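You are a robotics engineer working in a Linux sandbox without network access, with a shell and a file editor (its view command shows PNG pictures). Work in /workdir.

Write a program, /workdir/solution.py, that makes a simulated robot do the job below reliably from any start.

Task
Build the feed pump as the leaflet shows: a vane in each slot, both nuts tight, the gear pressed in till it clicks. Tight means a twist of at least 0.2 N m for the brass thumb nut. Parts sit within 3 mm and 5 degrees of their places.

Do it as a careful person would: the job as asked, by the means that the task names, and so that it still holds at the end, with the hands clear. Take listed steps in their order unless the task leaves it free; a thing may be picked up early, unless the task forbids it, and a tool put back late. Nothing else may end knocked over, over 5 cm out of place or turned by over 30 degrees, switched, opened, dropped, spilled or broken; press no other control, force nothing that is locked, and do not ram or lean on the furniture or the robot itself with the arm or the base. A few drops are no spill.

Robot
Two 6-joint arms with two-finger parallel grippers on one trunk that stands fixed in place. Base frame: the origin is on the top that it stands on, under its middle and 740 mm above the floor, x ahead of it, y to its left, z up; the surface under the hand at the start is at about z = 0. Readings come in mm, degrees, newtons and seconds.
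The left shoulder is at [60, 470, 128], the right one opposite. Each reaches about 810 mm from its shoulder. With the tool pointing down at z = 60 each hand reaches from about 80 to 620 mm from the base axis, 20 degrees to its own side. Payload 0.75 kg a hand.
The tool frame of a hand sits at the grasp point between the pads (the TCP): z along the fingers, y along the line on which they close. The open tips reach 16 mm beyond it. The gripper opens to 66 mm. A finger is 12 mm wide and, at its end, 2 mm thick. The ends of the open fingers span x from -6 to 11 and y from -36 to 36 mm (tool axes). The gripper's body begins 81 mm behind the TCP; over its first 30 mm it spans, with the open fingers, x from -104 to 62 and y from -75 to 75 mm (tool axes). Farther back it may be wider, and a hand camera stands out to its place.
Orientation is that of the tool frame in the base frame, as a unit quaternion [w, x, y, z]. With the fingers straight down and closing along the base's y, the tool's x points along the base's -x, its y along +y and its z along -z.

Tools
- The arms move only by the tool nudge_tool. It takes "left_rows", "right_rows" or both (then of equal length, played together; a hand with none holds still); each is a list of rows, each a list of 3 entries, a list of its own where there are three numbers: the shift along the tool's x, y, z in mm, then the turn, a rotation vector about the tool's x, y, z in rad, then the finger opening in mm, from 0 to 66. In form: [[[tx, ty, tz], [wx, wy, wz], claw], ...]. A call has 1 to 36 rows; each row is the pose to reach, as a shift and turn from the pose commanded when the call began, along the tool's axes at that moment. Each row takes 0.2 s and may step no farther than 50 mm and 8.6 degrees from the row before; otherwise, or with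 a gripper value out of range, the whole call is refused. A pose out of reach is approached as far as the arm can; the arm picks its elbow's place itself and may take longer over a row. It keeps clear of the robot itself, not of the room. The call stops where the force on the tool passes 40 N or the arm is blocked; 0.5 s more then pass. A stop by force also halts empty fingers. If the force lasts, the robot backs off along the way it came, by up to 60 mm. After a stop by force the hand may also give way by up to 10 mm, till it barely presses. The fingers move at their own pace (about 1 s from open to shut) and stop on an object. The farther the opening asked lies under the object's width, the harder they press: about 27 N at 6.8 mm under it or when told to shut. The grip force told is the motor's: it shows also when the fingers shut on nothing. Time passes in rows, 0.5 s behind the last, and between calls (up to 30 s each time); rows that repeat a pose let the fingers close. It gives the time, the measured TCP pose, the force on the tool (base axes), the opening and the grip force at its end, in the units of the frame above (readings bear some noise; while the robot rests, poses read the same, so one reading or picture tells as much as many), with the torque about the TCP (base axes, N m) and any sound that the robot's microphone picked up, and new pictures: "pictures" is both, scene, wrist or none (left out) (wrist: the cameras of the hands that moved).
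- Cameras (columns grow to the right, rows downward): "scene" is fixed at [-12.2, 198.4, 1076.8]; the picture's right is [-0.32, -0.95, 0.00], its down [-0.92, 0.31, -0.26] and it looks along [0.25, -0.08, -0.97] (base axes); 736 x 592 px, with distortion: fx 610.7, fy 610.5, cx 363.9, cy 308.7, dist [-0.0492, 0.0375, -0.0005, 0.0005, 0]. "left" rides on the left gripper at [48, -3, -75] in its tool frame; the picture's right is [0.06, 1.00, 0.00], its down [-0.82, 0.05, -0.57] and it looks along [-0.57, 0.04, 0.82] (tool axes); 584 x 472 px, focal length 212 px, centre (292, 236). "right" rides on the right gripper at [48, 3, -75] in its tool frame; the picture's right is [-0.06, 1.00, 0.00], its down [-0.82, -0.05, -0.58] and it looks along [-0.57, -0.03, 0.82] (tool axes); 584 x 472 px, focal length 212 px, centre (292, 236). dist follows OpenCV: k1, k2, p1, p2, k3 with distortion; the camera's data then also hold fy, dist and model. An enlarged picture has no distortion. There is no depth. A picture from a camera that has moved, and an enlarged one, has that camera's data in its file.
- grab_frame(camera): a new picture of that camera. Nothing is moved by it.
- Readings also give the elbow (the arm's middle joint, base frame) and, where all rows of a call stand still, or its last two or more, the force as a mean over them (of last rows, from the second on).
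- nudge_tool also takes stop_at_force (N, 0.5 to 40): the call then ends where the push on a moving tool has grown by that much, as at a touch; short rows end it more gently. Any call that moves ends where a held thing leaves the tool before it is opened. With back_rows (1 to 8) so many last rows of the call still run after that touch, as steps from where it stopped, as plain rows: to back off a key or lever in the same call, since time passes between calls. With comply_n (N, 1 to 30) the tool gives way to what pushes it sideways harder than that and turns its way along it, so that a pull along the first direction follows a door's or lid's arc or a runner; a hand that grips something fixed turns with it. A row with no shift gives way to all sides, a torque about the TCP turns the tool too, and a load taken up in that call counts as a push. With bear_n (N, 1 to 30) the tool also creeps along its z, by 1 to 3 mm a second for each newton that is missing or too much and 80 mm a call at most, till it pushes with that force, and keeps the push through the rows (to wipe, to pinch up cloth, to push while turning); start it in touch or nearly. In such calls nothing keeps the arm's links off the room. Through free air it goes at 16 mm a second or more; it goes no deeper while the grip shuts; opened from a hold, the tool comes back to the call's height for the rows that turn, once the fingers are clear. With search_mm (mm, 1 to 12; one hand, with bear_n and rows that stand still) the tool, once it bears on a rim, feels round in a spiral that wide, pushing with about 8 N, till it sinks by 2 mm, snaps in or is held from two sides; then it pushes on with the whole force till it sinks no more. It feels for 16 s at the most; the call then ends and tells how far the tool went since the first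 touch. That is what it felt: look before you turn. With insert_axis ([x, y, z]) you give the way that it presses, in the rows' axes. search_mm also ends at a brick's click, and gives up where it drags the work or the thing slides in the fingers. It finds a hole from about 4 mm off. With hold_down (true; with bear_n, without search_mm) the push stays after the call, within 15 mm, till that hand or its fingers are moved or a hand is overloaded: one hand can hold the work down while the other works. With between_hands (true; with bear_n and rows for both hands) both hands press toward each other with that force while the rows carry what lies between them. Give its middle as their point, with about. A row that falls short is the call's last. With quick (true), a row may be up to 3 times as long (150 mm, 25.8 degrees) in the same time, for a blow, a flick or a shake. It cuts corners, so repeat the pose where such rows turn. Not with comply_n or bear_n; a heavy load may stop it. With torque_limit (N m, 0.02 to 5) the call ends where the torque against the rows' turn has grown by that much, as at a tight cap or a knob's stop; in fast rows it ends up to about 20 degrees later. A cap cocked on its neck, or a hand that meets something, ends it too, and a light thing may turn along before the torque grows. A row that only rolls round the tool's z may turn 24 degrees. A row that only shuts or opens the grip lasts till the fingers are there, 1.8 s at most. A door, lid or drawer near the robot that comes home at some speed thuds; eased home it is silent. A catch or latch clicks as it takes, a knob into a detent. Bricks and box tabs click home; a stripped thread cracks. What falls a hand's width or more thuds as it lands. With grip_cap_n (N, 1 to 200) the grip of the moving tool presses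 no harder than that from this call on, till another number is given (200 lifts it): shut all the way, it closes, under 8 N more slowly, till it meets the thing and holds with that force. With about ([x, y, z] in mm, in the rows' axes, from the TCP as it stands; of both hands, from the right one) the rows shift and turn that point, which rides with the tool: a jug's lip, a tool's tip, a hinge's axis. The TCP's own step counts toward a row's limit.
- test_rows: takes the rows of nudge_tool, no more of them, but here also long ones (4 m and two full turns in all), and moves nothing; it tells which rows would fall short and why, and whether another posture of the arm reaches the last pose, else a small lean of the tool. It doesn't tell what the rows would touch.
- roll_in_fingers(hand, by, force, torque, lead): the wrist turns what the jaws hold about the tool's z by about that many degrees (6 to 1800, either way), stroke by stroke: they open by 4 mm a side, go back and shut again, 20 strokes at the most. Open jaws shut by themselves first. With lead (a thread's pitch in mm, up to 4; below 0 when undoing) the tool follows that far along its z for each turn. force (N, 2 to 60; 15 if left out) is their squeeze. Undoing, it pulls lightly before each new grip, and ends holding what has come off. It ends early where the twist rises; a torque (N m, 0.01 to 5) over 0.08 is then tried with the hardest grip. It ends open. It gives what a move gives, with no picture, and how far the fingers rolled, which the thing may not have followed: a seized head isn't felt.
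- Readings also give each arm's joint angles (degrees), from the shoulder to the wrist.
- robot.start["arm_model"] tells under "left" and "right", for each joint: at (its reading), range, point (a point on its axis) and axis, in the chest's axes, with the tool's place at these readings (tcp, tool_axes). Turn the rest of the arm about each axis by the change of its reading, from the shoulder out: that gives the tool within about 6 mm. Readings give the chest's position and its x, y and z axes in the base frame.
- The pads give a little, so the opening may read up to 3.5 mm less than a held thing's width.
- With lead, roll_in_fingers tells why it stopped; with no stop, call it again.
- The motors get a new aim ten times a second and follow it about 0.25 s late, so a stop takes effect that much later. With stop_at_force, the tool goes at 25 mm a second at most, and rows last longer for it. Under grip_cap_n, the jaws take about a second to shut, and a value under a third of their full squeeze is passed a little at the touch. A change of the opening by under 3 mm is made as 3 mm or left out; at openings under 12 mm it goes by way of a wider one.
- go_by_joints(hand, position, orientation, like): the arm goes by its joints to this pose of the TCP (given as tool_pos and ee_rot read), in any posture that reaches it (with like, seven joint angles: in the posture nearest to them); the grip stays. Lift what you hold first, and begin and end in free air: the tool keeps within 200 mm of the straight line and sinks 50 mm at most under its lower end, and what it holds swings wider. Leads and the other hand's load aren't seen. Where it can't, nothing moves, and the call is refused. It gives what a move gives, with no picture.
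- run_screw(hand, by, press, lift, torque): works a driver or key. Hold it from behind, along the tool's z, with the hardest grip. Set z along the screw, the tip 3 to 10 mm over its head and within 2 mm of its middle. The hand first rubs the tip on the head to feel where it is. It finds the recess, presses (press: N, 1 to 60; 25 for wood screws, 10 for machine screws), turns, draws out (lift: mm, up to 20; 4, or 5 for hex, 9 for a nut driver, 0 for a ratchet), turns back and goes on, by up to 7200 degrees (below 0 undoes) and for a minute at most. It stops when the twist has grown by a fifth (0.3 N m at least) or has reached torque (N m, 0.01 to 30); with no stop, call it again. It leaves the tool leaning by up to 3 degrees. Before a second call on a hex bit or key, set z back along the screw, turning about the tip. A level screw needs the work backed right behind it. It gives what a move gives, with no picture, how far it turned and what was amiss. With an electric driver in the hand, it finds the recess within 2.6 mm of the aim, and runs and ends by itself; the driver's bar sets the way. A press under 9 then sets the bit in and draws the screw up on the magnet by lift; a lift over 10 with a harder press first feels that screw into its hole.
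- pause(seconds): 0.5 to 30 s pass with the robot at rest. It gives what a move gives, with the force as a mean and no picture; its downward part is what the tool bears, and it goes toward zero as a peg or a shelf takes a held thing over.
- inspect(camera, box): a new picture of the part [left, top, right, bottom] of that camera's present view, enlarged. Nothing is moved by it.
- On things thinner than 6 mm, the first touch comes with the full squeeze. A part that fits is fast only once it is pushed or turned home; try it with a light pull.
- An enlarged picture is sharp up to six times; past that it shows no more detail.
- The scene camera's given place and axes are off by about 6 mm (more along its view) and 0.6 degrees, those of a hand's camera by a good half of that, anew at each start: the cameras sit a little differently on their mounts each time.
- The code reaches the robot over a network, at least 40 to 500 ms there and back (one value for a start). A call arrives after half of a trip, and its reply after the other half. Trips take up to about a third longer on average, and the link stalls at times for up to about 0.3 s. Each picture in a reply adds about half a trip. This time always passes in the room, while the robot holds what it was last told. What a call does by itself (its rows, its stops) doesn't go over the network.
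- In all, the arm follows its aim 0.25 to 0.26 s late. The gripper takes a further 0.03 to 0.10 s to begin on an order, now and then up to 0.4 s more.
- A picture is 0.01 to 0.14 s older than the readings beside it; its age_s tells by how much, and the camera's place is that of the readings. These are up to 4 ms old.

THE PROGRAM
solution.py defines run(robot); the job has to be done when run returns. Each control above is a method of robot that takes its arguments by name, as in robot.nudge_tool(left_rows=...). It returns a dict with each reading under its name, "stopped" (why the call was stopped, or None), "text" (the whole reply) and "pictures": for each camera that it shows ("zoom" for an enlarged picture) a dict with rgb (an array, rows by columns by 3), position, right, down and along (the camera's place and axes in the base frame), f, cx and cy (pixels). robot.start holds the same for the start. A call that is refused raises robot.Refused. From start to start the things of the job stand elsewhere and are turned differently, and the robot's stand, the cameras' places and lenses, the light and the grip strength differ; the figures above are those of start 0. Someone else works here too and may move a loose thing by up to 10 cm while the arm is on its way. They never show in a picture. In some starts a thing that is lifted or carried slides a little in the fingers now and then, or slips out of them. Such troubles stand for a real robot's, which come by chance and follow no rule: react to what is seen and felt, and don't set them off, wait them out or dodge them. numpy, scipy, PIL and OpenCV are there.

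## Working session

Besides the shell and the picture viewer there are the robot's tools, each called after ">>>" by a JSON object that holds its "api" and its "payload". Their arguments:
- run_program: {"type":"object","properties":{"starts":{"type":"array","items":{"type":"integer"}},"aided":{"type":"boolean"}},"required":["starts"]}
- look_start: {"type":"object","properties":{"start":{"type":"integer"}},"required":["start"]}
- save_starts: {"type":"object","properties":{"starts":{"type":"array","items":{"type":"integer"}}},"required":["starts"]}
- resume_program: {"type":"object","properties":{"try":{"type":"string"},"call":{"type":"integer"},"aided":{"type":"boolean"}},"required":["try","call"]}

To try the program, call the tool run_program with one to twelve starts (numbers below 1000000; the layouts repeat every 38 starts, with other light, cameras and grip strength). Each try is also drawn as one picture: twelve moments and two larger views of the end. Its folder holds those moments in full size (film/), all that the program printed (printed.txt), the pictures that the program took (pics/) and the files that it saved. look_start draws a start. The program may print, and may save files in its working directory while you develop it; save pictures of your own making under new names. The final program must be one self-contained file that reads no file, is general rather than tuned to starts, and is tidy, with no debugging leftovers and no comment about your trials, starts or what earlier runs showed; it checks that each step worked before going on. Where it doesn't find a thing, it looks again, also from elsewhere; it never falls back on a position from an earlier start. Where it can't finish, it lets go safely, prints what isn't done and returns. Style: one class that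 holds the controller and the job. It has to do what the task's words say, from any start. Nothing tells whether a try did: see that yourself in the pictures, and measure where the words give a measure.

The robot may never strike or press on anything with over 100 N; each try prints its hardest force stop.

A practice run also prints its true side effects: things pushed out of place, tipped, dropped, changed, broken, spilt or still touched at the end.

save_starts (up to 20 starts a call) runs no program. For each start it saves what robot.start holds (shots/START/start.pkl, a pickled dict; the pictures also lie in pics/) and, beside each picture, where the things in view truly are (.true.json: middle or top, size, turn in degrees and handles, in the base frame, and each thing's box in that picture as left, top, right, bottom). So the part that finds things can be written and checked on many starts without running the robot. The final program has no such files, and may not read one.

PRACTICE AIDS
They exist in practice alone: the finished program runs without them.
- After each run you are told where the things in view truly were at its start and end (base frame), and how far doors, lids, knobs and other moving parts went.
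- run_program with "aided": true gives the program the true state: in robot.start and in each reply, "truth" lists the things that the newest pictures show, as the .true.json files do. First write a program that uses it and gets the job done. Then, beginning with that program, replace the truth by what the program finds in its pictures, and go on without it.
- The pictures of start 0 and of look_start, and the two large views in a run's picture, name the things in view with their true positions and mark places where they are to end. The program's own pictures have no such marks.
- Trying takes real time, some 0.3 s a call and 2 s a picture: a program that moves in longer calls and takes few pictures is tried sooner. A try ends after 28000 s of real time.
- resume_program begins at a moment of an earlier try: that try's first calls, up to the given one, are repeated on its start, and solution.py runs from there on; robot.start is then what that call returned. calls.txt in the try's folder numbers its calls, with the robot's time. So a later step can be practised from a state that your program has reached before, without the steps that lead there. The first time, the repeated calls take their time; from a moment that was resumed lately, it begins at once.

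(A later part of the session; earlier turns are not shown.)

```bash
cd /workdir && cat src/f_job.py
```

```text
    # ------------------------------------------------------------ handling

    def confirm(self, arm, thing):
        """Sights a thing, or gives it up for lost."""
        if not self.sight(arm, thing):
            self.unsettle(thing, 4, 8 * DEG)
            if not self.sight(arm, thing):
                self.forget(thing)
                raise Trouble(f'the {thing.kind} is not where it was')

    def look_at_block(self, arm, height, roll):
        """Takes the empty hand over the block; false if there is no room for that."""
        place = self.place_of(self.block)[:3, 3]
        around, distance = self.bearing(arm, place)
        for back in (0, 40, 80):
            T = self.polar_pose(arm, around, distance - back, height) @ upright(yaw=roll)
            if self.solve_loosely(arm, T) is not None and self.crowding(T, hand_points(OPEN)) < 1:
                self.travel(arm, T)
                return True
        return False

    def study_block(self, arm):
        """Views from several sides calibrate the arm where it is to build."""
        if self.look_at_block(arm, 185, 0):
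            self.confirm(arm, self.block)
        for roll in (-110, 0, 110):
            if self.look_at_block(arm, 128, roll * DEG):
                self.sight(arm, self.block)
        arm.knows_block = True

    def pick(self, thing, pick):
        """Takes a part. Till the fingers hold it, the grasp counts among those that failed."""
        arm = pick.arm

        def grasp(height=0):
            return backed_off(self.place_of(thing) @ inverse(pick.grip), height)

        top, tips = (points[:, 2] for points in (carry(self.place_of(thing), thing.form.corners),
                                                 carry(grasp(), TIP_CORNERS)))
        clear = top.max() + 9 - tips.min()
        self.unsettle(thing, 1.5, 3 * DEG)
        arm.failures.append(grasp())
        arm.opening = OPEN
        self.travel(arm, grasp(clear + 50))
        self.confirm(arm, thing)
        arm.opening = pick.opening
        self.glide(arm, grasp(clear), 12)
        self.confirm(arm, thing)
        self.settle(arm, grasp(clear), within=(1, 3, 1.5 * DEG))
        if self.lag(arm, grasp(clear)) < 5 and self.lower(arm, grasp(), 7, 2.5):
            self.settle(arm, grasp(), within=(.8, 1, 1.2 * DEG), tries=4, free=False)
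        # Fingers that are to go right down to the part's support and stop a little early have most likely met it.
        lag = self.lag(arm, grasp())
        early = lag if abs(tips.min() - top.min()) < 2 and 2 < lag < 7.5 else 0
        if np.linalg.norm(self.miss(arm, grasp(early), TIP)[0][:3]) < 3.5:
            self.set_fingers(arm, 0)
        if abs(self.width(arm) - pick.width + .8) > 2.2:
            self.forget(thing)
            self.set_fingers(arm, pick.opening)
            raise Trouble(f'the fingers did not get hold of the {thing.kind}')
        # The jaws square the part up; only its place along their faces stays as it was.
        offset = difference(pick.grip, inverse(self.tool(arm)) @ raised(self.place_of(thing), early))
        arm.held, arm.held_width = thing, self.width(arm)
        arm.grip = arm.grasped = displaced(pick.grip, offset * (1, 0, 1, 0, 1, 0))
        self.sight_held(arm, GRASP_ERRORS, [0])
        arm.grasped = arm.grip
        arm.failures.pop()
        self.glide(arm, backed_off(self.tool(arm), 20), 8)

    def let_go(self, arm, margin):
        self.play(arm, [self.aim_for(arm, arm.joints)] * 2)
        arm.held = None
        self.set_fingers(arm, self.width(arm) + margin)

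    def withdraw(self, arm):
        """Takes the hand up, and opens it there if it is empty."""
        stations = self.above(arm, arm.joints)
        if stations:
            self.drive(arm, stations, 15)
        if arm.held is None and arm.opening < OPEN:
            self.set_fingers(arm, OPEN)

    def set_down(self, arm, place):
        """Lowers the held part onto the table at this pose; it will be looked for again there."""
        thing = arm.held

        def goal(height):
            points = carry(place, thing.form.corners)
            tips = carry(place @ inverse(arm.grip), TIP_CORNERS)
            return raised(place, height + max(-points[:, 2].min(), -2 - tips[:, 2].min())) @ inverse(arm.grip)

        self.travel(arm, goal(35))
        self.sight_held(arm)
        self.lower(arm, goal(10), 10, 2)
        self.settle(arm, goal(10), arm.grip[:3, 3], (3, 3, 1 * DEG), 2, False)
        self.lower(arm, goal(-8), 4, 0)
        self.let_go(arm, 12)
        thing.moves += 1
        self.forget(thing, place[:3, 3])
        self.withdraw(arm)

    def set_aside(self, arm):
        """Frees a hand that cannot go on with its part."""
        self.costs, T, thing = {}, self.tool(arm), arm.held
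        pick = Record(arm=arm, grip=arm.grip, lean=np.arctan2(-T[2, 0], -T[2, 2]), width=arm.held_width)
        if (T @ arm.grip)[2, 2] > .8:
            pick.lean = upright_lean(arm.grip)
        options = [(cost + rank, place) for rank, spot in enumerate(self.free_spots(thing, arm, thing.form.size + 45))
                   for cost, place in self.set_downs(thing, pick, 0, spot)[:1]]
        if not options:
            raise LookupError(f'there is no place to put the {thing.kind} down')
        self.set_down(arm, min(options, key=lambda option: option[0])[1])

    def dip(self, arm, entry):
        """Lines the held part up over the pose at which it enters, and lowers it a little way in.

        The shoulder alone does that where its arc is steep enough; the other joints then stay put.
        """
        foot, joints = arm.grip[:3, 3], self.solve(arm, entry, arm.joints)
        if joints is None:
            raise Trouble('the seat is out of reach')
        T, jacobian = self.true_chain(arm, joints)
        rate = (lever(T[:3, :3] @ foot) @ jacobian)[:3, 1]
        swing, slope, hover = np.eye(6)[1] / rate[2], rate[:2] / rate[2], raised(entry, 4)
        if np.hypot(*slope) > .25:
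            swing, slope = None, (0, 0)
        else:
            hover = self.true_chain(arm, joints + 4 * swing)[0]
        self.settle(arm, hover, foot, (.4, 2, .7 * DEG), free=False, slope=slope)
        return self.lower(arm, raised(entry, -6), 7, 1.8, swing)

    def leeway(self, anchor, seat):
        """The shift from a seat to the middle of the room round it: a slot is longer where the liner is far."""
        if anchor is self.block:
            return np.zeros(3)
        outward = np.r_[seat[:2, 3], 0] / SLOT_RADIUS
        return outward * SLOT_PLAY * min(1, 1 + upright(yaw=self.state[anchor.slot[3]])[0, :3] @ outward)

    def insert(self, arm, anchor, seat):
        """Lowers the held part into its seat, given on the anchor. Where it meets something it tries afresh."""
        thing, handling = arm.held, HANDLING[arm.held.kind]

        def goal(height, shift=0):
            place = pose(self.leeway(anchor, seat) * (height >= handling.entry)) @ raised(seat, height)
            return self.place_of(anchor) @ place @ inverse(arm.grip) @ pose((shift, 0, 0))

        views = [goal(handling.entry + 40) @ pose((0, y, 0)) for y in ((-90, 90) if thing.form.size > 50 else (0,))]
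        self.travel(arm, min(views, key=lambda T: self.crowding(T, self.outline(arm)) + 1000 * (
            self.solve_loosely(arm, T) is None) + self.bearing(arm, T[:3, 3])[1] / 100))
        self.confirm(arm, self.block)
        for shift in (0, 0, .9, -.9, 0, 1.8, -1.8):
            self.glide(arm, goal(handling.entry + 13), 15)
            self.sight_held(arm)
            self.sight(arm, anchor)
            self.glide(arm, goal(handling.entry + 5, shift), 6, free=False)
            self.sight(arm, anchor)
            low = self.release_height(thing.kind, arm.grip)
            if self.dip(arm, goal(handling.entry, shift)) and self.lower(arm, goal(low), 14, 2.5):
                self.let_go(arm, handling.release)
                return
            self.glide(arm, raised(self.tool(arm), 8), 5, free=False)
            self.unsettle(anchor, .5, 1 * DEG)
        arm.failures.append(goal(low))
        raise Trouble(f'the {thing.kind} does not go in')

    def is_seated(self, arm, thing, score=.45):
        """Whether a part shows in its seat; that is all it needs, unless it is a nut or the gear."""
        if thing.kind == 'vane':
            T = self.place_of(thing)
            view = self.photograph(arm, surroundings(thing.form, T, 25))
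            top = carry(T, level_grid((0, 0), (4, 1), thing.form.top, 1))
            seated = sample(red_parts(view).astype(np.uint8), project(view, top)[0]).mean() > .6
        else:
            seated = self.sight(arm, thing, score)
        thing.fast = seated and thing.kind not in ('nut', 'gear')
        return seated

    def check_seated(self, arm, thing):
        """Looks whether a part is in its seat, if need be from other sides."""
        self.withdraw(arm)
        for roll in (None, 0, 80 * DEG, -80 * DEG):
            if roll is None or self.look_at_block(arm, 135, roll):
                self.sight(arm, self.block)
                if self.is_seated(arm, thing):
                    return
        self.forget(thing)
        raise Trouble(f'the {thing.kind} is not in its seat')

    # ------------------------------------------------------------ the job

    def fitted(self, kind):
        return [thing for thing in self.things if thing.kind == kind and thing.base is not None]

    def seats(self, kind):
        """The empty places for a part, each as the thing to aim by and the pose on that."""
        handling, anchor = HANDLING[kind], self.block
        places = [upright(x, 0, handling.seat) for x in
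                  {'rotor': [BORE_X], 'gear': [BORE_X], 'nut': [-STUD_X, STUD_X]}.get(kind, [0])]
        if kind == 'vane':
            anchor, = self.fitted('rotor')
            places = [upright(yaw=yaw) @ upright(SLOT_RADIUS, 0, 20) for yaw in QUARTERS]
        taken = [(inverse(self.place_of(anchor)) @ self.place_of(thing))[:2, 3] for thing in self.fitted(kind)]
        return [(anchor, place @ upright(yaw=yaw)) for place in places for yaw in handling.headings
                if all(np.linalg.norm(place[:2, 3] - other) > 10 for other in taken)]

    def enter_seat(self, thing, anchor, seat):
        """Notes a part as lying in this seat."""
        seat = inverse(self.place_of(self.block)) @ self.place_of(anchor) @ seat
        thing.base, thing.form, thing.found, thing.turned = self.block, SHAPES[thing.kind], True, 0
        self.put(thing, raised(seat, HANDLING[thing.kind].landing), .5, (3 if thing.kind == 'rotor' else .7) * DEG)

    def search_seats(self, thing):
        """Looks whether a part that was lost over the block has dropped into a seat."""
        last_seen, tried = thing.last_seen, []
        arm = min(self.arms, key=lambda arm: self.bearing(arm, last_seen)[1])
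        if self.steps_left()[0][2] == thing.kind and self.look_at_block(arm, 135, 0):
            self.confirm(arm, self.block)
            for anchor, seat in self.seats(thing.kind):
                if not any(np.allclose(seat[:3, 3], place) for place in tried):
                    tried.append(seat[:3, 3])
                    self.enter_seat(thing, anchor, seat)
                    if thing.kind == 'rotor':
                        self.unsettle(thing, 1, 15 * DEG)
                    if self.is_seated(arm, thing, .6):
                        return
                    self.forget(thing, last_seen)

    def ready(self):
        """Empties and lifts both hands, and makes sure of the block."""
        for arm in self.arms:
            self.withdraw(arm)
            if arm.held is not None:
                self.set_aside(arm)
        if not self.block.found:
            self.search(self.block)

    def fit_part(self, kind):
        """Makes the next move with a part of this kind: into its seat, or to where it can be taken better."""
        alike = next(kinds for kinds in LOOKALIKES if kind in kinds)
        for thing in self.missing():
            if not thing.found and (thing.kind in alike or thing.last_seen is not None):
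                self.search(thing)
        loose = [thing for thing in self.standing() if thing.kind == kind and thing.base is None]
        if not loose:
            return
        plan, thing = self.plan(loose, self.seats(kind))
        arm, self.snapped = plan.pick.arm, False
        if plan.spot is None and not arm.knows_block:
            self.study_block(arm)
        self.pick(thing, plan.pick)
        if plan.spot is not None:
            self.set_down(arm, plan.spot)
            return
        self.insert(arm, plan.anchor, plan.seat)
        self.enter_seat(thing, plan.anchor, plan.seat)
        self.check_seated(arm, thing)

    def best_approach(self, cost):
        """The arm and the heading of its tool with the least cost."""
        self.costs = {}
        arm, yaw = min(((arm, yaw) for arm in self.arms for yaw in ALL_ROUND), key=lambda way: cost(*way))
        if not arm.knows_block:
            self.study_block(arm)
        return arm, yaw

    def wring(self, arm):
        """Turns on in small steps with the hardest grip, and comes back; gives the greatest twist."""
        twists = [self.twist(arm, 0, 0)]
        while len(twists) < 10 and twists[-1] < .32:
            twists.append(self.twist(arm, 0, 4 * DEG))
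        self.twist(arm, 36, -4 * DEG * (len(twists) - 1))
        return max(twists)

    def stroke(self, arm, nut):
        """Half a turn with a grip that slips once the nut is home, late ones in small steps; true if it resists."""
        step, turn, resists = STROKE / (1 if nut.turned < 9.5 * STROKE else 9), 0, False
        while turn < STROKE - DEG and not resists:
            turn, nut.turned = turn + step, nut.turned + step
            resists = self.twist(arm, 22.5, step) > .095
        if self.width(arm) < 23.7:
            raise Trouble('the fingers lost the nut')
        self.twist(arm, 36, -turn)
        return resists

    def run_down(self, arm, nut, grasp):
        """Turns a nut stroke by stroke and wrings it whenever it resists; true if it is tight.

        Where the pads slip, the reading stays under the peak of the twist and each wring gains a little more.
        """
        twists = []
        for _ in range(24):
            self.settle(arm, grasp, (0, 0, TIP[2]), (.8, 1.5, 1.5 * DEG), 4, False)
            if self.stroke(arm, nut) or nut.turned > 14 * STROKE:
                self.settle(arm, grasp, (0, 0, TIP[2]), (.8, 1.5, 1.5 * DEG), 4, False)
                twists.append(self.wring(arm))
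                if max(twists) > .3 or sum(twist > .19 for twist in twists) > 4:
                    return True
            if nut.turned > 22 * STROKE:
                self.forget(nut)
                raise Trouble('the nut does not take the thread')
        return False

    def tighten(self, nut):
        arm, yaw = self.best_approach(lambda arm, yaw: self.turning_cost(arm, nut, yaw))
        self.travel(arm, raised(self.nut_grasp(nut, yaw), 38))
        self.confirm(arm, self.block)
        self.sight(arm, nut)
        grasp, arm.opening, tight = self.nut_grasp(nut, yaw), 38, False
        self.glide(arm, raised(grasp, 22), 8)
        self.settle(arm, raised(grasp, 22), within=(1, 3, 1 * DEG))
        try:
            tight = self.lower(arm, grasp, 7, 2.5) and self.run_down(arm, nut, grasp)
        finally:
            height, doubt = (0, .2) if tight else (HANDLING['nut'].landing / 2, 3)
            self.put(nut, upright(*self.state[nut.slot[:2]], HANDLING['nut'].seat + height), .5, DEG, doubt)
            self.unsettle(self.block, 1, 1 * DEG)
            self.set_fingers(arm, 38)
            arm.failures += [grasp] * (not tight)
        self.check_seated(arm, nut)
        nut.fast = tight

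    def press_in(self, gear):
        """Pushes the gear down with the shut fingers, harder and harder till it clicks."""
        def goal(yaw, height=0):
            return tool_down(carry(self.place_of(gear), (0, 0, gear.form.top + height)), yaw) @ pose(-TIP)

        if not self.snapped:
            arm, yaw = self.best_approach(lambda arm, yaw: self.pose_cost(arm, goal(yaw), 0, gear, 30, 1.3))
            self.travel(arm, goal(yaw, 25))
            self.confirm(arm, self.block)
            self.set_fingers(arm, 0)
            self.glide(arm, goal(yaw, 6), 8)
            self.settle(arm, goal(yaw, 6), within=(1, 2, 1.5 * DEG))
            self.lower(arm, goal(yaw, -6), 6, 0)
            for force in range(10, 35, 4):
                if self.snapped or not self.drive(arm, [arm.joints - force * self.give(arm)[0]], 5, free=False):
                    break
            self.check_seated(arm, gear)
        gear.fast = self.snapped

    def steps_left(self):
        """What remains of the leaflet, in its order: the name of each step, what does it, and to what."""
        steps = []
        for kind in HANDLING:
            fitted, fasten = self.fitted(kind), {'nut': self.tighten, 'gear': self.press_in}.get(kind)
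            steps += [(f'fasten the {kind}', fasten, thing) for thing in fitted if fasten and not thing.fast]
            steps += [(f'fit a {kind}', self.fit_part, kind)] * (KIT.count(kind) - len(fitted))
        return steps

    def attempt(self, step, *details):
        """Does a step; false if something went wrong that another attempt may mend."""
        try:
            step(*details)
        except (Trouble, self.robot.Refused) as trouble:
            print(f'Setback: {trouble}')
            for arm in self.arms:
                arm.in_step = False
            return False
        return True

    def work(self):
        tries = Counter()
        while steps := self.steps_left():
            name, step, part = steps[0]
            tries[name, len(steps)] += 1
            if tries[name, len(steps)] > ATTEMPTS:
                raise LookupError('it went wrong too often')
            if self.attempt(self.ready):
                self.attempt(step, part)

    def finish(self):
        """Leaves the hands empty and clear of the work."""
        for arm in self.arms:
            self.withdraw(arm)
            if arm.held is not None:
                self.set_aside(arm)
        for arm in self.arms:
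            self.park(arm)

    def build(self):
        self.note(self.reply)
        try:
            self.survey()
            self.work()
            print('The pump is built.')
        except LookupError as failure:
            print(f'Giving up, as {failure}. Not done: ' + ', '.join(step[0] for step in self.steps_left()))
        any(self.attempt(self.finish) for _ in range(4))


def run(robot):
    PumpBuilder(robot).build()
```

```bash
cd /workdir && cat src/c_arm.py
```

```text
# ---------------------------------------------------------------- the controller

ARM_ERRORS = np.r_[np.array([1.5, 1.5, 1.5, 3, 3, 3]) * DEG, .005, .015, .015, .03, .03, .003, 10, 10, 10]
EASY_POSTURE = np.array([50, 25, 85, 0, 70, 0]) * DEG
LOCAL_ERRORS = np.r_[.7, .7, .8, np.full(3, .25 * DEG)]
FIT_ERRORS = np.r_[.12, .12, .6, .5 * DEG, .5 * DEG, .15 * DEG]
ASKEW_ERRORS = np.r_[10, 10, 10, np.full(3, 12 * DEG)]
EDGE_ERROR = .1
JOINT_STIFFNESS = np.array([43, 265, 227, 10, 37, 10]) * 1000.
JOINT_SAG = np.array([(0, 0, -.25, 0, -.05, 0), (0, -1.03, -.08, 0, 0, 0), (0, -.14, -.04, 0, 0, 0)]) * DEG
JOINT_FRICTION = np.array([(.09, .35, .3, .09, .17, .11), (0, .55, 0, 0, 0, 0), (0, .08, .02, 0, 0, 0)]) * DEG
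JOINT_SCATTER = np.array([.05, .12, .08, .12, .14, .1]) * DEG
CAMERA_MOUNTS = {'left': pose((47, -2.9, -74.7), rotation((-.4895, -.4613, 1.459))),
                 'right': pose((47, 2.9, -74.7), rotation((-.4684, -.4975, 1.5738)))}
PICTURE_SIZE = np.array([584, 472])
TIP = np.array([3.4, 0, 16])
TIP_CORNERS = np.array([(-1.5, 0, 16), (8.4, 0, 16)])
OPEN = 66
UPRIGHT = 38 * DEG
ATTEMPTS = 12
STROKE = 180 * DEG
GRASP_ERRORS = np.r_[.6, .4, .6, 1 * DEG, .7 * DEG, 1.5 * DEG]
SLIDE_ERRORS = np.r_[.35, .3, .45, .7 * DEG, 1 * DEG, 1 * DEG]
SLIDES = (0, 2.5, 4, 5.5, 7, 8.5)
LIKE_POSE = np.r_[12, 12, 12, np.full(3, 7 * DEG)]
TRAVEL_LEVEL = 105
DETOURS = [(370, 150), (290, 150), (330, 300)]
MAP_CELL, CLUTTER_TOP, LEAFLET_TOP, LEAFLET_SLOPE = 3, 28, 270, .25
MAP = level_grid((330, 40), (420, 660), 0, MAP_CELL)
POSTS = [(0, 0, 48, 118), (0, 0, 20, 1000), (60, 470, 75, 200), (60, -470, 75, 200)]
Trouble = RuntimeError
PARKING = {'left': 35 * DEG, 'right': 5 * DEG}
LOOKOUTS = {'left': [(250, -6, (10, -35, -80)), (340, 1, (-78, -52, -26, 0)), (430, 8, (10, -18, -48, -78)),
                     (430, 18, (-50,))],
            'right': [(250, -6, (25, 75)), (340, 1, (78, 49, 20)), (430, 8, (22, 50, 78)), (430, 18, (40,))]}
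SURVEY_BOX = [160, 0, 425, 214]


class PumpBuilder:
    """Finds the parts, keeps the arms calibrated against them and builds the pump.

    One Kalman filter holds what the arms' readings hide (joint offsets, a shift of the base and
    an error that fades with motion) together with the place and heading of each thing.
    """

    def __init__(self, robot):
        self.robot = robot
        self.reply = robot.start
        self.state, self.spread = np.zeros(0), np.zeros((0, 0))
        self.things = [Record(kind=kind, form=SHAPES[kind], slot=self.add_unknowns(np.ones(4)), base=None,
                              found=False, fast=False, last_seen=None, moves=0, turned=0) for kind in KIT]
        self.block = self.things[0]
        self.arms = [self.make_arm(hand) for hand in HANDS]
        self.views, self.room, self.costs, self.snapped = [], None, {}, False

    # ------------------------------------------------------------ kinematics

    def make_arm(self, hand):
        model, chest = self.robot.start['arm_model'][hand], np.array(self.robot.start['chest position'])
        axes = np.array(model['axis'])[JOINTS]
        arm = Record(hand=hand, zero=np.array(model['at'])[JOINTS] * DEG,
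                     limits=np.array(model['range'])[JOINTS] * DEG,
                     axes=axes / np.linalg.norm(axes, axis=1)[:, None],
                     points=np.array(model['point'])[JOINTS] + chest,
                     home=pose(chest + model['tcp'], rotation(rotation_vector(np.array(model['tool_axes']).T))),
                     slot=self.add_unknowns(np.r_[ARM_ERRORS, LOCAL_ERRORS]), mount=CAMERA_MOUNTS[hand],
                     drift=np.zeros(6), opening=OPEN, held=None, grip=None, in_step=False, bumps=0, failures=[],
                     knows_camera=False, knows_block=False, focal=self.robot.start['pictures'][hand]['f'])
        arm.joints = arm.zero.copy()
        arm.looked_from = arm.aim = arm.zero.copy()
        return arm

    def chain(self, arm, joints):
        """The tool's pose and its Jacobian."""
        R, shift, axes, points = np.eye(3), np.zeros(3), [], []
        for axis, point, angle in zip(arm.axes, arm.points, joints - arm.zero):
            axes.append(R @ axis)
            points.append(R @ point + shift)
            R = R @ rotation(axis * angle)
            shift = points[-1] - R @ point
        T = pose(shift, R) @ arm.home
        return T, np.vstack([np.cross(axes, T[:3, 3] - np.array(points)).T, np.transpose(axes)])

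    def true_chain(self, arm, joints):
        errors = self.state[arm.slot]
        T, jacobian = self.chain(arm, joints + errors[:6] + errors[6:12] * (joints - EASY_POSTURE))
        return displaced(T, errors[15:] + np.r_[errors[12:15], 0, 0, 0]), jacobian

    def tool(self, arm):
        """Where the tool truly is."""
        return self.true_chain(arm, arm.joints)[0]

    def iterate(self, arm, target, joints):
        for _ in range(25):
            T, jacobian = self.true_chain(arm, joints)
            error = difference(T, target)
            if np.abs(error * (1, 1, 1, 200, 200, 200)).max() < .01:
                return joints
            step = np.linalg.lstsq(jacobian, error, rcond=None)[0]
            joints = joints + step / max(1, np.abs(step).max() / .4)
        return None

    def bearing(self, arm, position):
        """Direction and distance of a place from the arm's waist."""
        x, y = np.asarray(position)[:2] - arm.points[0, :2]
        return np.arctan2(y, x), np.hypot(x, y)

    def solve(self, arm, target, near=None):
        """The joint readings at which the tool truly has this pose, or None.

        Without readings to stay `near`, a margin is kept to the limits of the joints.
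        """
        seed = near
        if near is None:
            swing = wrapped(self.bearing(arm, target[:3, 3])[0] - self.bearing(arm, arm.home[:3, 3])[0])
            roll = arm.zero[5] + (heading(target) - heading(arm.home) - swing) * np.sign(arm.axes[5, 2])
            seed = np.r_[arm.zero[0] + swing * arm.axes[0, 2], EASY_POSTURE[1:5], wrapped(roll)]
        joints = self.iterate(arm, target, seed)
        if joints is None:
            return None
        margin = 1 * DEG if near is not None else 7 * DEG
        room = np.minimum(joints - arm.limits[:, 0], arm.limits[:, 1] - joints).min()
        return joints if room > margin and joints[2] > 22 * DEG + margin and abs(joints[3]) < 1.3 else None

    def leaned(self, arm, target, angle):
        """The pose with the fingers swung outward from the arm's waist, about their tips."""
        around, tip = self.bearing(arm, target[:3, 3])[0], pose(carry(target, TIP))
        return tip @ pose(R=rotation(angle * np.array([np.sin(around), -np.cos(around), 0]))) @ inverse(tip) @ target

    def solve_loosely(self, arm, target, near=None):
        """Like `solve`, but the tool may lean as far as it has to."""
        for angle in (0, 4, -6, 8, 12, -14, 17, 23, 30):
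            joints = self.solve(arm, self.leaned(arm, target, angle * DEG), near)
            if joints is not None:
                return joints
        return None

    # ------------------------------------------------------------ motion

    def note(self, reply):
        self.reply = reply
        self.snapped |= 'snap' in reply['text'].partition('heard:')[2]
        for arm in self.arms:
            read = pose(reply[arm.hand + '_tool_pos'], from_quaternion(reply[arm.hand + '_ee_rot']))
            joints = np.array(reply[arm.hand + '_joint angles'])[JOINTS] * DEG
            T, jacobian = self.chain(arm, joints)
            weights = np.r_[np.full(3, 1 / .07 ** 2), np.full(3, 1 / (.05 * DEG) ** 2)]
            normal = jacobian.T * weights @ jacobian + np.eye(6) / (.05 * DEG) ** 2
            arm.joints = joints + np.linalg.solve(normal, jacobian.T * weights @ difference(T, read))
        return reply

    def width(self, arm):
        return self.reply[arm.hand + '_gripper_width']

    def aim_for(self, arm, joints, senses=0):
        """The aim that holds these readings against gravity, and friction if the joints are to move."""
        reach = self.bearing(arm, self.chain(arm, joints)[0][:3, 3])[1] / 400
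        load = np.array([1, reach, reach * HANDLING[arm.held.kind].weight if arm.held else 0])
        return joints + arm.drift + load @ JOINT_SAG + senses * (load @ JOINT_FRICTION)

    def get_in_step(self, arm):
        """Rows count from the last order, which a stop leaves unknown; this gives a known one."""
        aim, arm.in_step = self.aim_for(arm, arm.joints), True
        T = self.chain(arm, aim)[0]
        try:
            self.note(self.robot.go_by_joints(hand=arm.hand, position=T[:3, 3].tolist(), like=np.insert(
                aim / DEG, 2, 0).tolist(), orientation=to_quaternion(T[:3, :3])))
        except self.robot.Refused:
            aim = arm.joints
        arm.aim = aim

    def play(self, arm, aims, **options):
        """Sends joint aims as rows; false if the robot stopped short."""
        aims, k = [arm.aim, *aims], 1
        while k < len(aims):
            step = difference(self.chain(arm, aims[k - 1])[0], self.chain(arm, aims[k])[0])
            if np.linalg.norm(step[:3]) > 48 or np.linalg.norm(step[3:]) > 8.2 * DEG:
                aims.insert(k, (aims[k - 1] + aims[k]) / 2)
            else:
                k += 1
        for batch in np.array_split(aims[1:], (len(aims) + 34) // 36):
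            back = inverse(self.chain(arm, arm.aim)[0])
            steps = [back @ self.chain(arm, aim)[0] for aim in batch]
            rows = [[T[:3, 3].tolist(), rotation_vector(T[:3, :3]).tolist(), float(arm.opening)] for T in steps]
            self.note(self.robot.nudge_tool(**{arm.hand + '_rows': rows}, **options))
            arm.aim = batch[-1]
            stop = self.reply['stopped']
            if stop:
                arm.aim = arm.joints
            if arm.held is not None and ('held thing' in (stop or '') or self.width(arm) < arm.held_width - 2.5):
                self.let_slip(arm)
            if stop:
                return False
        return True

    def let_slip(self, arm):
        thing, arm.held = arm.held, None
        self.forget(thing, self.tool(arm)[:3, 3])
        raise Trouble(f'the {thing.kind} slipped out')

    def eased_path(self, arm, stations, pace):
        """Readings for each row on the way through the stations, slow at the start and at the end."""
        stations, lengths = np.vstack([arm.joints, *stations]), [0]
        for start, end in zip(stations, stations[1:]):
            step = self.chain(arm, (start + end) / 2)[1] @ (end - start)
            lengths.append(lengths[-1] + max(np.linalg.norm(step[:3]), np.linalg.norm(step[3:]) * pace / (7 * DEG)))
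        marks = [0]
        while len(marks) == 1 or marks[-1] < lengths[-1]:
            marks.append(marks[-1] + min(pace, 6 + marks[-1], 2 + .5 * (lengths[-1] - marks[-1])))
        return np.array([np.interp(marks, lengths, readings) for readings in stations.T]).T

    def drive(self, arm, stations, pace=35, free=True, **options):
        """Leads the joints through these readings, each with a lead that overcomes its friction."""
        if not arm.in_step:
            self.get_in_step(arm)
        path = self.eased_path(arm, stations, pace)
        senses = np.clip(np.diff(path, axis=0) / (.002 * DEG), -1, 1)
        aims = [self.aim_for(arm, joints, sense) for joints, sense in zip(path[1:], senses)]
        done = self.play(arm, aims + [aims[-1]] * 2 + [self.aim_for(arm, path[-1])], **options)
        if free and not done:
            stop, back = self.reply['stopped'], np.abs(path - arm.joints).sum(1).argmin()
            self.drive(arm, [path[max(0, back - 2)]], 10, False)
            arm.bumps += 1
            raise Trouble(stop)
        if free:
            error = path[-1] - arm.joints
            arm.drift = .9 * arm.drift + .2 * np.clip(error, -.5 * DEG, .5 * DEG)
            arm.in_step = np.abs(error).max() < 1.2 * DEG
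        return done

    def miss(self, arm, target, point):
        """How far a point of the tool is from where the target pose has it, and the Jacobian of that."""
        T, jacobian = self.true_chain(arm, arm.joints)
        return difference(T @ pose(point), target @ pose(point)), lever(T[:3, :3] @ point) @ jacobian

    def settle(self, arm, target, point=TIP, within=(.4, 1.3, .6 * DEG), tries=6, free=True, slope=(0, 0)):
        """Trims the pose till `point` is `within` (sideways, in height, in turn) of its place.

        Sideways counts from a line through that place with this `slope`. Small steps of a joint scatter, so
        each round moves only the joints that are worth it; one that stuck gets more lead the next time.
        """
        weights, stuck = np.diag(1 / np.repeat(within, (2, 1, 3))), np.zeros(6)
        weights[:2, 2] = -np.array(slope) / within[0]
        for attempt in range(tries + 1):
            error, jacobian = (weights @ part for part in self.miss(arm, target, point))
            if max(np.hypot(*error[:2]), abs(error[2]), np.linalg.norm(error[3:])) < 1:
                return True
            if attempt == tries:
                return False
            options = []
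            for chosen in (list(c) for n in range(1, 7) for c in combinations(range(6), n)):
                step = np.zeros(6)
                step[chosen] = np.linalg.lstsq(jacobian[:, chosen], error, rcond=None)[0]
                scatter = (jacobian[:, chosen] * JOINT_SCATTER[chosen]) ** 2
                options.append((((error - jacobian @ step) ** 2).sum() + .3 * scatter.sum(), step))
            start, step = arm.joints, min(options, key=lambda option: option[0])[1]
            step /= max(1, np.abs(step).max() / (5 * DEG))
            stuck *= stuck * step > 0
            if not self.drive(arm, [start + step + stuck], free=free):
                return False
            stuck = (stuck + np.sign(step) * JOINT_SCATTER * .6) * ((arm.joints - start) * step < .3 * step ** 2)

    def lag(self, arm, target):
        """How far the hand is above a target."""
        return -self.miss(arm, target, TIP)[0][2]

    def give(self, arm):
        """How far the joints, and with them the hand, give way to a push of 1 N from below."""
        rates = self.chain(arm, arm.joints)[1][2]
        return rates / JOINT_STIFFNESS, rates @ (rates / JOINT_STIFFNESS)

    def lower(self, arm, target, force, within, swing=None):
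        """Sinks to `within` mm of a target below; false if something holds the hand up against that force.

        With `swing`, the joints' change for a rise of 1 mm, it goes by that and not in a straight line.
        """
        most, short = min(1.5 + force * self.give(arm)[1], 12), 0
        while (gap := self.lag(arm, target)) > within:
            depth = min(gap + short, most)
            if swing is None:
                done = self.glide(arm, backed_off(target, gap - depth), 5, free=False)
            else:
                done = self.drive(arm, [arm.joints - depth * swing], 4, free=False)
            sunk = gap - self.lag(arm, target)
            short = max(depth - sunk, 0)
            if not done or short > .7 * most and sunk < .15:
                return gap - sunk < within
        return True

    def glide(self, arm, target, pace=20, **options):
        """A straight move of the tool; it leans only where it could not reach otherwise."""
        stations = self.line_of_stations(arm, arm.joints, target)
        if not stations:
            raise Trouble('a pose is out of reach')
        return self.drive(arm, stations, pace, **options)

    def line_of_stations(self, arm, joints, target):
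        start, stations = self.true_chain(arm, joints)[0], []
        step = difference(start, target)
        count = int(max(np.linalg.norm(step[:3]) / 30, np.linalg.norm(step[3:]) / (15 * DEG))) + 1
        for k in range(count):
            joints = self.solve_loosely(arm, displaced(start, step * (k + 1) / count), joints)
            if joints is None:
                return []
            stations.append(joints)
        return stations

    def above(self, arm, joints):
        """Stations that take the hand up till it, and what it holds, clears all on the table."""
        T = self.true_chain(arm, joints)[0]
        rise = TRAVEL_LEVEL - carry(T, self.outline(arm)[:, :3])[:, 2].min()
        return self.line_of_stations(arm, joints, backed_off(T, rise)) if rise > 3 else []

    def travel(self, arm, target):
        """Up, across on a way that clears the tall things, and down to the target."""
        goal = self.solve_loosely(arm, target)
        if goal is None:
            raise Trouble('a pose is out of reach')
        if np.linalg.norm(target[:3, 3] - self.parking(arm)[:3, 3]) > 1:
            self.park(self.other(arm))
        up, down = self.above(arm, arm.joints), self.above(arm, goal)[::-1] + [goal]
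        ends = [(up or [arm.joints])[-1], down[0]]
        ways = [[]] + [[self.drawn_in(arm, joints, *via) for joints in ends] for via in DETOURS]
        ways.sort(key=lambda way: self.crowding_along(arm, [ends[0], *way, ends[1]]) + len(way))
        self.drive(arm, up + ways[arm.bumps % len(ways)] + down, 45)
        arm.bumps = 0

    def drawn_in(self, arm, joints, distance, height):
        """The same swing of the waist and roll of the wrist, with the hand elsewhere."""
        around = self.bearing(arm, self.true_chain(arm, joints)[0][:3, 3])[0]
        inner = self.solve_loosely(arm, self.polar_pose(arm, around, distance, height))
        return joints if inner is None else np.r_[inner[:5], joints[5]]

    def polar_pose(self, arm, around, distance, height, lean=0):
        """A pose by direction and distance from the arm's waist, with the camera on the inner side."""
        x, y = arm.points[0, :2] + distance * np.array([np.cos(around), np.sin(around)])
        return tool_down((x, y, height), around + np.pi, lean)

    def other(self, arm):
        return self.arms[arm is self.arms[0]]

    def parking(self, arm):
        return self.polar_pose(arm, PARKING[arm.hand], 230, 290)

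    def park(self, arm):
        if np.linalg.norm(difference(self.tool(arm), self.parking(arm))[:3]) > 60:
            self.travel(arm, self.parking(arm))

    def set_fingers(self, arm, opening, **options):
        arm.opening = float(np.clip(opening, 0, OPEN))
        return self.play(arm, [arm.aim], **options)

    def twist(self, arm, opening, angle):
        """Sets the fingers, then rolls the hand clockwise; gives the twist in N m that it bears at the end."""
        turns = [*np.linspace(0, angle, int(abs(angle) / (23 * DEG)) + 2), angle, angle, angle]
        rows = [[[0, 0, 0], [0, 0, float(turn)], opening] for turn in turns]
        self.note(self.robot.nudge_tool(**{arm.hand + '_rows': rows}))
        arm.aim, arm.opening = arm.aim - np.eye(6)[5] * angle * np.sign(arm.axes[5, 2]), opening
        if self.reply['stopped']:
            arm.aim = arm.joints
            raise Trouble(self.reply['stopped'])
        return self.reply[arm.hand + '_wrist_torque'][2]

    # ------------------------------------------------------------ the filter

    def add_unknowns(self, errors):
        count = len(self.state)
        self.state = np.r_[self.state, np.zeros(len(errors))]
        self.spread = np.pad(self.spread, (0, len(errors)))
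        slot = np.arange(count, len(self.state))
        self.spread[slot, slot] = np.square(errors)
        return slot

    def put(self, thing, T, error, turn_error, height_error=.2):
        """Forgets what was known of a thing's place and takes this one; a fitted part's is on the block."""
        T = T @ inverse(thing.form.rest)
        self.state[thing.slot] = *T[:3, 3], heading(T)
        self.spread[thing.slot], self.spread[:, thing.slot] = 0, 0
        self.spread[thing.slot, thing.slot] = np.square([error, error, height_error, turn_error])

    def forget(self, thing, last_seen=None):
        thing.last_seen = self.place_of(thing)[:3, 3] if last_seen is None else last_seen
        thing.found, thing.fast, thing.base = False, False, None

    def unsettle(self, thing, error, turn_error):
        """Allows for a shift of the thing that has not been seen."""
        self.spread[thing.slot, thing.slot] += np.square([error, error, 0, turn_error])

    def place_of(self, thing):
        T = upright(*self.state[thing.slot]) @ thing.form.rest
        return T if thing.base is None else self.place_of(thing.base) @ T

    def fade_local_error(self, arm, keep=None):
        if keep is None:
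            keep = np.exp(-np.sum(((arm.joints - arm.looked_from) / (.5, .5, .5, .5, .5, 1.5)) ** 2) - .002)
        local, arm.looked_from = arm.slot[15:], arm.joints
        self.state[local] *= keep
        self.spread[local] *= keep
        self.spread[:, local] *= keep
        self.spread[local, local] += (1 - keep ** 2) * LOCAL_ERRORS ** 2

    def sighting_slopes(self, arm, thing):
        """How the unknowns shift the pose at which this arm's camera sees a thing."""
        (T, jacobian), place = self.true_chain(arm, arm.joints), self.place_of(thing)[:3, 3]
        slopes = np.zeros((6, len(self.state)))
        slopes[:, arm.slot] = -lever(place - T[:3, 3]) @ np.c_[jacobian, jacobian * (arm.joints - EASY_POSTURE),
                                                               np.eye(6)[:, :3], np.eye(6)]
        frame = np.eye(4)
        for link in filter(None, (thing.base, thing)):
            origin = carry(frame, self.state[link.slot[:3]])
            slopes[:, link.slot] = (lever(place - origin) @ np.kron(np.eye(2), frame[:3, :3]))[:, [0, 1, 2, 5]]
            frame = self.place_of(link)
        return slopes

    def absorb(self, arm, thing, fit):
        """Learns from a sighting, unless it is too far from what was expected."""
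        T, slopes = self.place_of(thing), self.sighting_slopes(arm, thing)
        to_foot = lever(-T[:3, 2] * thing.form.edges[:, 2].max())
        in_depth = np.r_[T[:3, 3] - (self.tool(arm) @ arm.mount)[:3, 3], 0, 0, 0] * EDGE_ERROR / thing.form.size
        expected = (slopes @ self.spread @ slopes.T + 4 * fit.spread + to_foot * FIT_ERRORS ** 2 @ to_foot.T
                    + np.outer(in_depth, in_depth))
        surprise = difference(T, fit.pose)
        if surprise @ np.linalg.solve(expected, surprise) > 40:
            return False
        gain = self.spread @ slopes.T @ np.linalg.inv(expected)
        self.state += gain @ surprise
        self.spread -= gain @ expected @ gain.T
        return True

    # ------------------------------------------------------------ looking

    def box_round(self, arm, points):
        """The part of the hand camera's picture that shows these points."""
        whole = Record(camera=self.tool(arm) @ arm.mount, f=arm.focal, centre=PICTURE_SIZE / 2)
        pixels = np.clip(project(whole, points)[0], 0, PICTURE_SIZE)
        size = np.clip((np.ptp(pixels, axis=0) / PICTURE_SIZE).max(), 1 / 6, 1) * PICTURE_SIZE
        corner = np.clip((pixels.min(0) + pixels.max(0) - size) / 2, 0, PICTURE_SIZE - size)
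        return np.rint(np.r_[corner, corner + size]).astype(int).tolist()

    def photograph(self, arm, points=None):
        """A view from the hand's camera, enlarged to show these points or all that lies before the fingers."""
        box = SURVEY_BOX if points is None else self.box_round(arm, points)
        picture = self.robot.inspect(camera=arm.hand, box=box)['pictures']['zoom']
        view = make_view(picture, self.tool(arm) @ arm.mount)
        for side in (-1, 1):
            corners = project(view, carry(self.tool(arm), finger_corners(self.width(arm), side)))[0]
            ends = [corners[k] + 40 * (corners[k] - corners[near]) for k, near in ((4, 3), (0, 1))]
            wedge = np.rint(np.vstack([corners, ends])).astype(np.int32)
            cv2.fillPoly(view.free, [wedge], 0)
            cv2.polylines(view.free, [wedge], True, 0, int(4 + view.f / 80))
        return view

    def standing(self):
        """The things whose place is known and that no hand holds."""
        return [thing for thing in self.things if thing.found and (thing.base or thing).found
                and all(thing is not arm.held for arm in self.arms)]

    def occluders(self, arm, but=None):
        solids = [(self.place_of(thing), thing.form) for thing in self.standing() if thing is not but]
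        if arm.held is not None and arm.held is not but:
            solids.append((self.tool(arm) @ arm.grip, arm.held.form))
        return solids

    def calibrate_camera(self, arm):
        """Finds the camera's place on the hand from the open fingers' edges."""
        edges = []
        for side in (-1, 1):
            corners = finger_corners(self.width(arm), side)
            edges += [line(a, b, .7) for a, b in zip(corners, corners[1:])]
        fingers, T = shape(0, edges, []), self.tool(arm)
        view = self.photograph(arm, carry(T, [(14, -52, 14), (14, 52, 14), (-16, -48, -24), (-16, 48, -24)]))
        view.free[:] = 1
        points = fingers.edges[::3, :3]
        outward = np.cross(fingers.edges[::3, 3:], points - arm.mount[:3, 3]) * -np.sign(points[:, 1:2])
        outward /= np.linalg.norm(outward, axis=1)[:, None]
        shifts = np.mgrid[-9:10, -9:10, -10:11].reshape(3, -1).T
        light, dark = (sample(view.tone.mean(2), project(view, carry(T, points + shifts[:, None] + gap * outward))[0])
                       for gap in (.8, -.8))
        start = T @ pose(shifts[np.clip(light - dark, -1, 2).mean(1).argmax()])
        turning = lever(-T[:3, :3] @ arm.mount[:3, 3])
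        spread = turning @ np.diag(np.r_[3., 3, 3, np.full(3, .5 * DEG)] ** 2) @ turning.T
        fit = fit_shape(view, fingers, start, spread, (2, 1, .5))
        if fit.score > .7:
            arm.mount = inverse(fit.pose) @ view.camera
        return fit.score > .7

    def doubts(self, arm, thing):
        """The spread of the pose at which a thing will be seen, and how far aside it may be."""
        slopes = self.sighting_slopes(arm, thing)
        spread = slopes @ self.spread @ slopes.T + np.diag((ASKEW_ERRORS / 3 if thing.form.askew else FIT_ERRORS) ** 2)
        return spread, 3.5 * np.sqrt(max(spread[0, 0], spread[1, 1]))

    def sight(self, arm, thing, score=.45):
        """Looks at a thing where it is expected; false if it isn't there. Its top plate also tells of the block."""
        self.fade_local_error(arm)
        view = self.photograph(arm, surroundings(thing.form, self.place_of(thing), 4 + self.doubts(arm, thing)[1]))
        plates = [part for part in self.things if part.base is thing and part.fast and part.form.size > 50]
        return any([self.measure(arm, part, view, score) for part in plates[-1:] + [thing]])

    def measure(self, arm, thing, view, score=.45):
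        """Fits a thing to a view from where the arm is now, and learns from that."""
        (spread, doubt), T = self.doubts(arm, thing), self.place_of(thing)
        view.camera, view.occluders = self.tool(arm) @ arm.mount, self.occluders(arm, thing)
        starts = [T]
        if doubt > 3:
            foot, step = T @ inverse(thing.form.rest), 4 * DEG
            swing = int(min(3 * np.sqrt(spread[5, 5]), thing.form.period / 2) / step)
            matches = match_shape(view, thing.form, foot[:3, 3], (doubt, doubt), heading(foot) + step * np.arange(
                -swing, swing + 1), .2 + thing.form.size / 70, 1 + 2 * (doubt > 8))
            starts += [start for _, start in matches]
        reaches = (6, 3, 1.5, .8) if doubt > 20 else (3, 1.5, .8) if doubt > 6 else (1.5, .8)
        fit = best_fit(view, thing.form, starts, 4 * spread, reaches)
        if thing.kind == 'vane' and thing.base is None:
            fit.score *= min(1, red_overlap(view, thing.form, fit.pose) / .7)
        if fit.score <= score or fit.seen <= .12:
            return False
        if thing.form.askew:
            self.lay_askew(thing, thing.form, fit.pose)
        return self.absorb(arm, thing, fit)

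    def lay_askew(self, thing, form, T):
        """Gives a part the tilt of this pose; its place is left to the sighting that follows."""
        thing.form = tipped(form, T[:3, :3], askew=True)
        self.put(thing, T, 80, 20 * DEG, 80)

    def sight_held(self, arm, errors=SLIDE_ERRORS, slides=SLIDES):
        """Measures how the held thing sits in the fingers, where it may have slid down since it was grasped."""
        T, form, small = self.tool(arm), arm.held.form, arm.held.kind == 'vane'
        view = self.photograph(arm, surroundings(form, T @ arm.grasped, 10))
        axes, red, best = np.kron(np.eye(2), T[:3, :3]), red_parts(view), .35
        for slide in slides:
            looseness = 3 if slide and not small else 1
            start, spread = raised(T @ arm.grasped, -slide), axes * (looseness * errors) ** 2 @ axes.T
            fit = fit_shape(view, form, start, spread, (2.5, 1.2, .5) if looseness > 1 else (1.5, .8, .5))
            step, inside = difference(start, fit.pose), silhouette(view, form, fit.pose) & (view.free > 0)
            cover = min(1, red[inside].mean() / .9) if small and inside.any() else 1
            merit = fit.score * cover - .01 * step @ np.linalg.solve(spread, step) - .04 * (slide > 0)
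            if merit > best:
                best, arm.grip = merit, inverse(T) @ fit.pose
```

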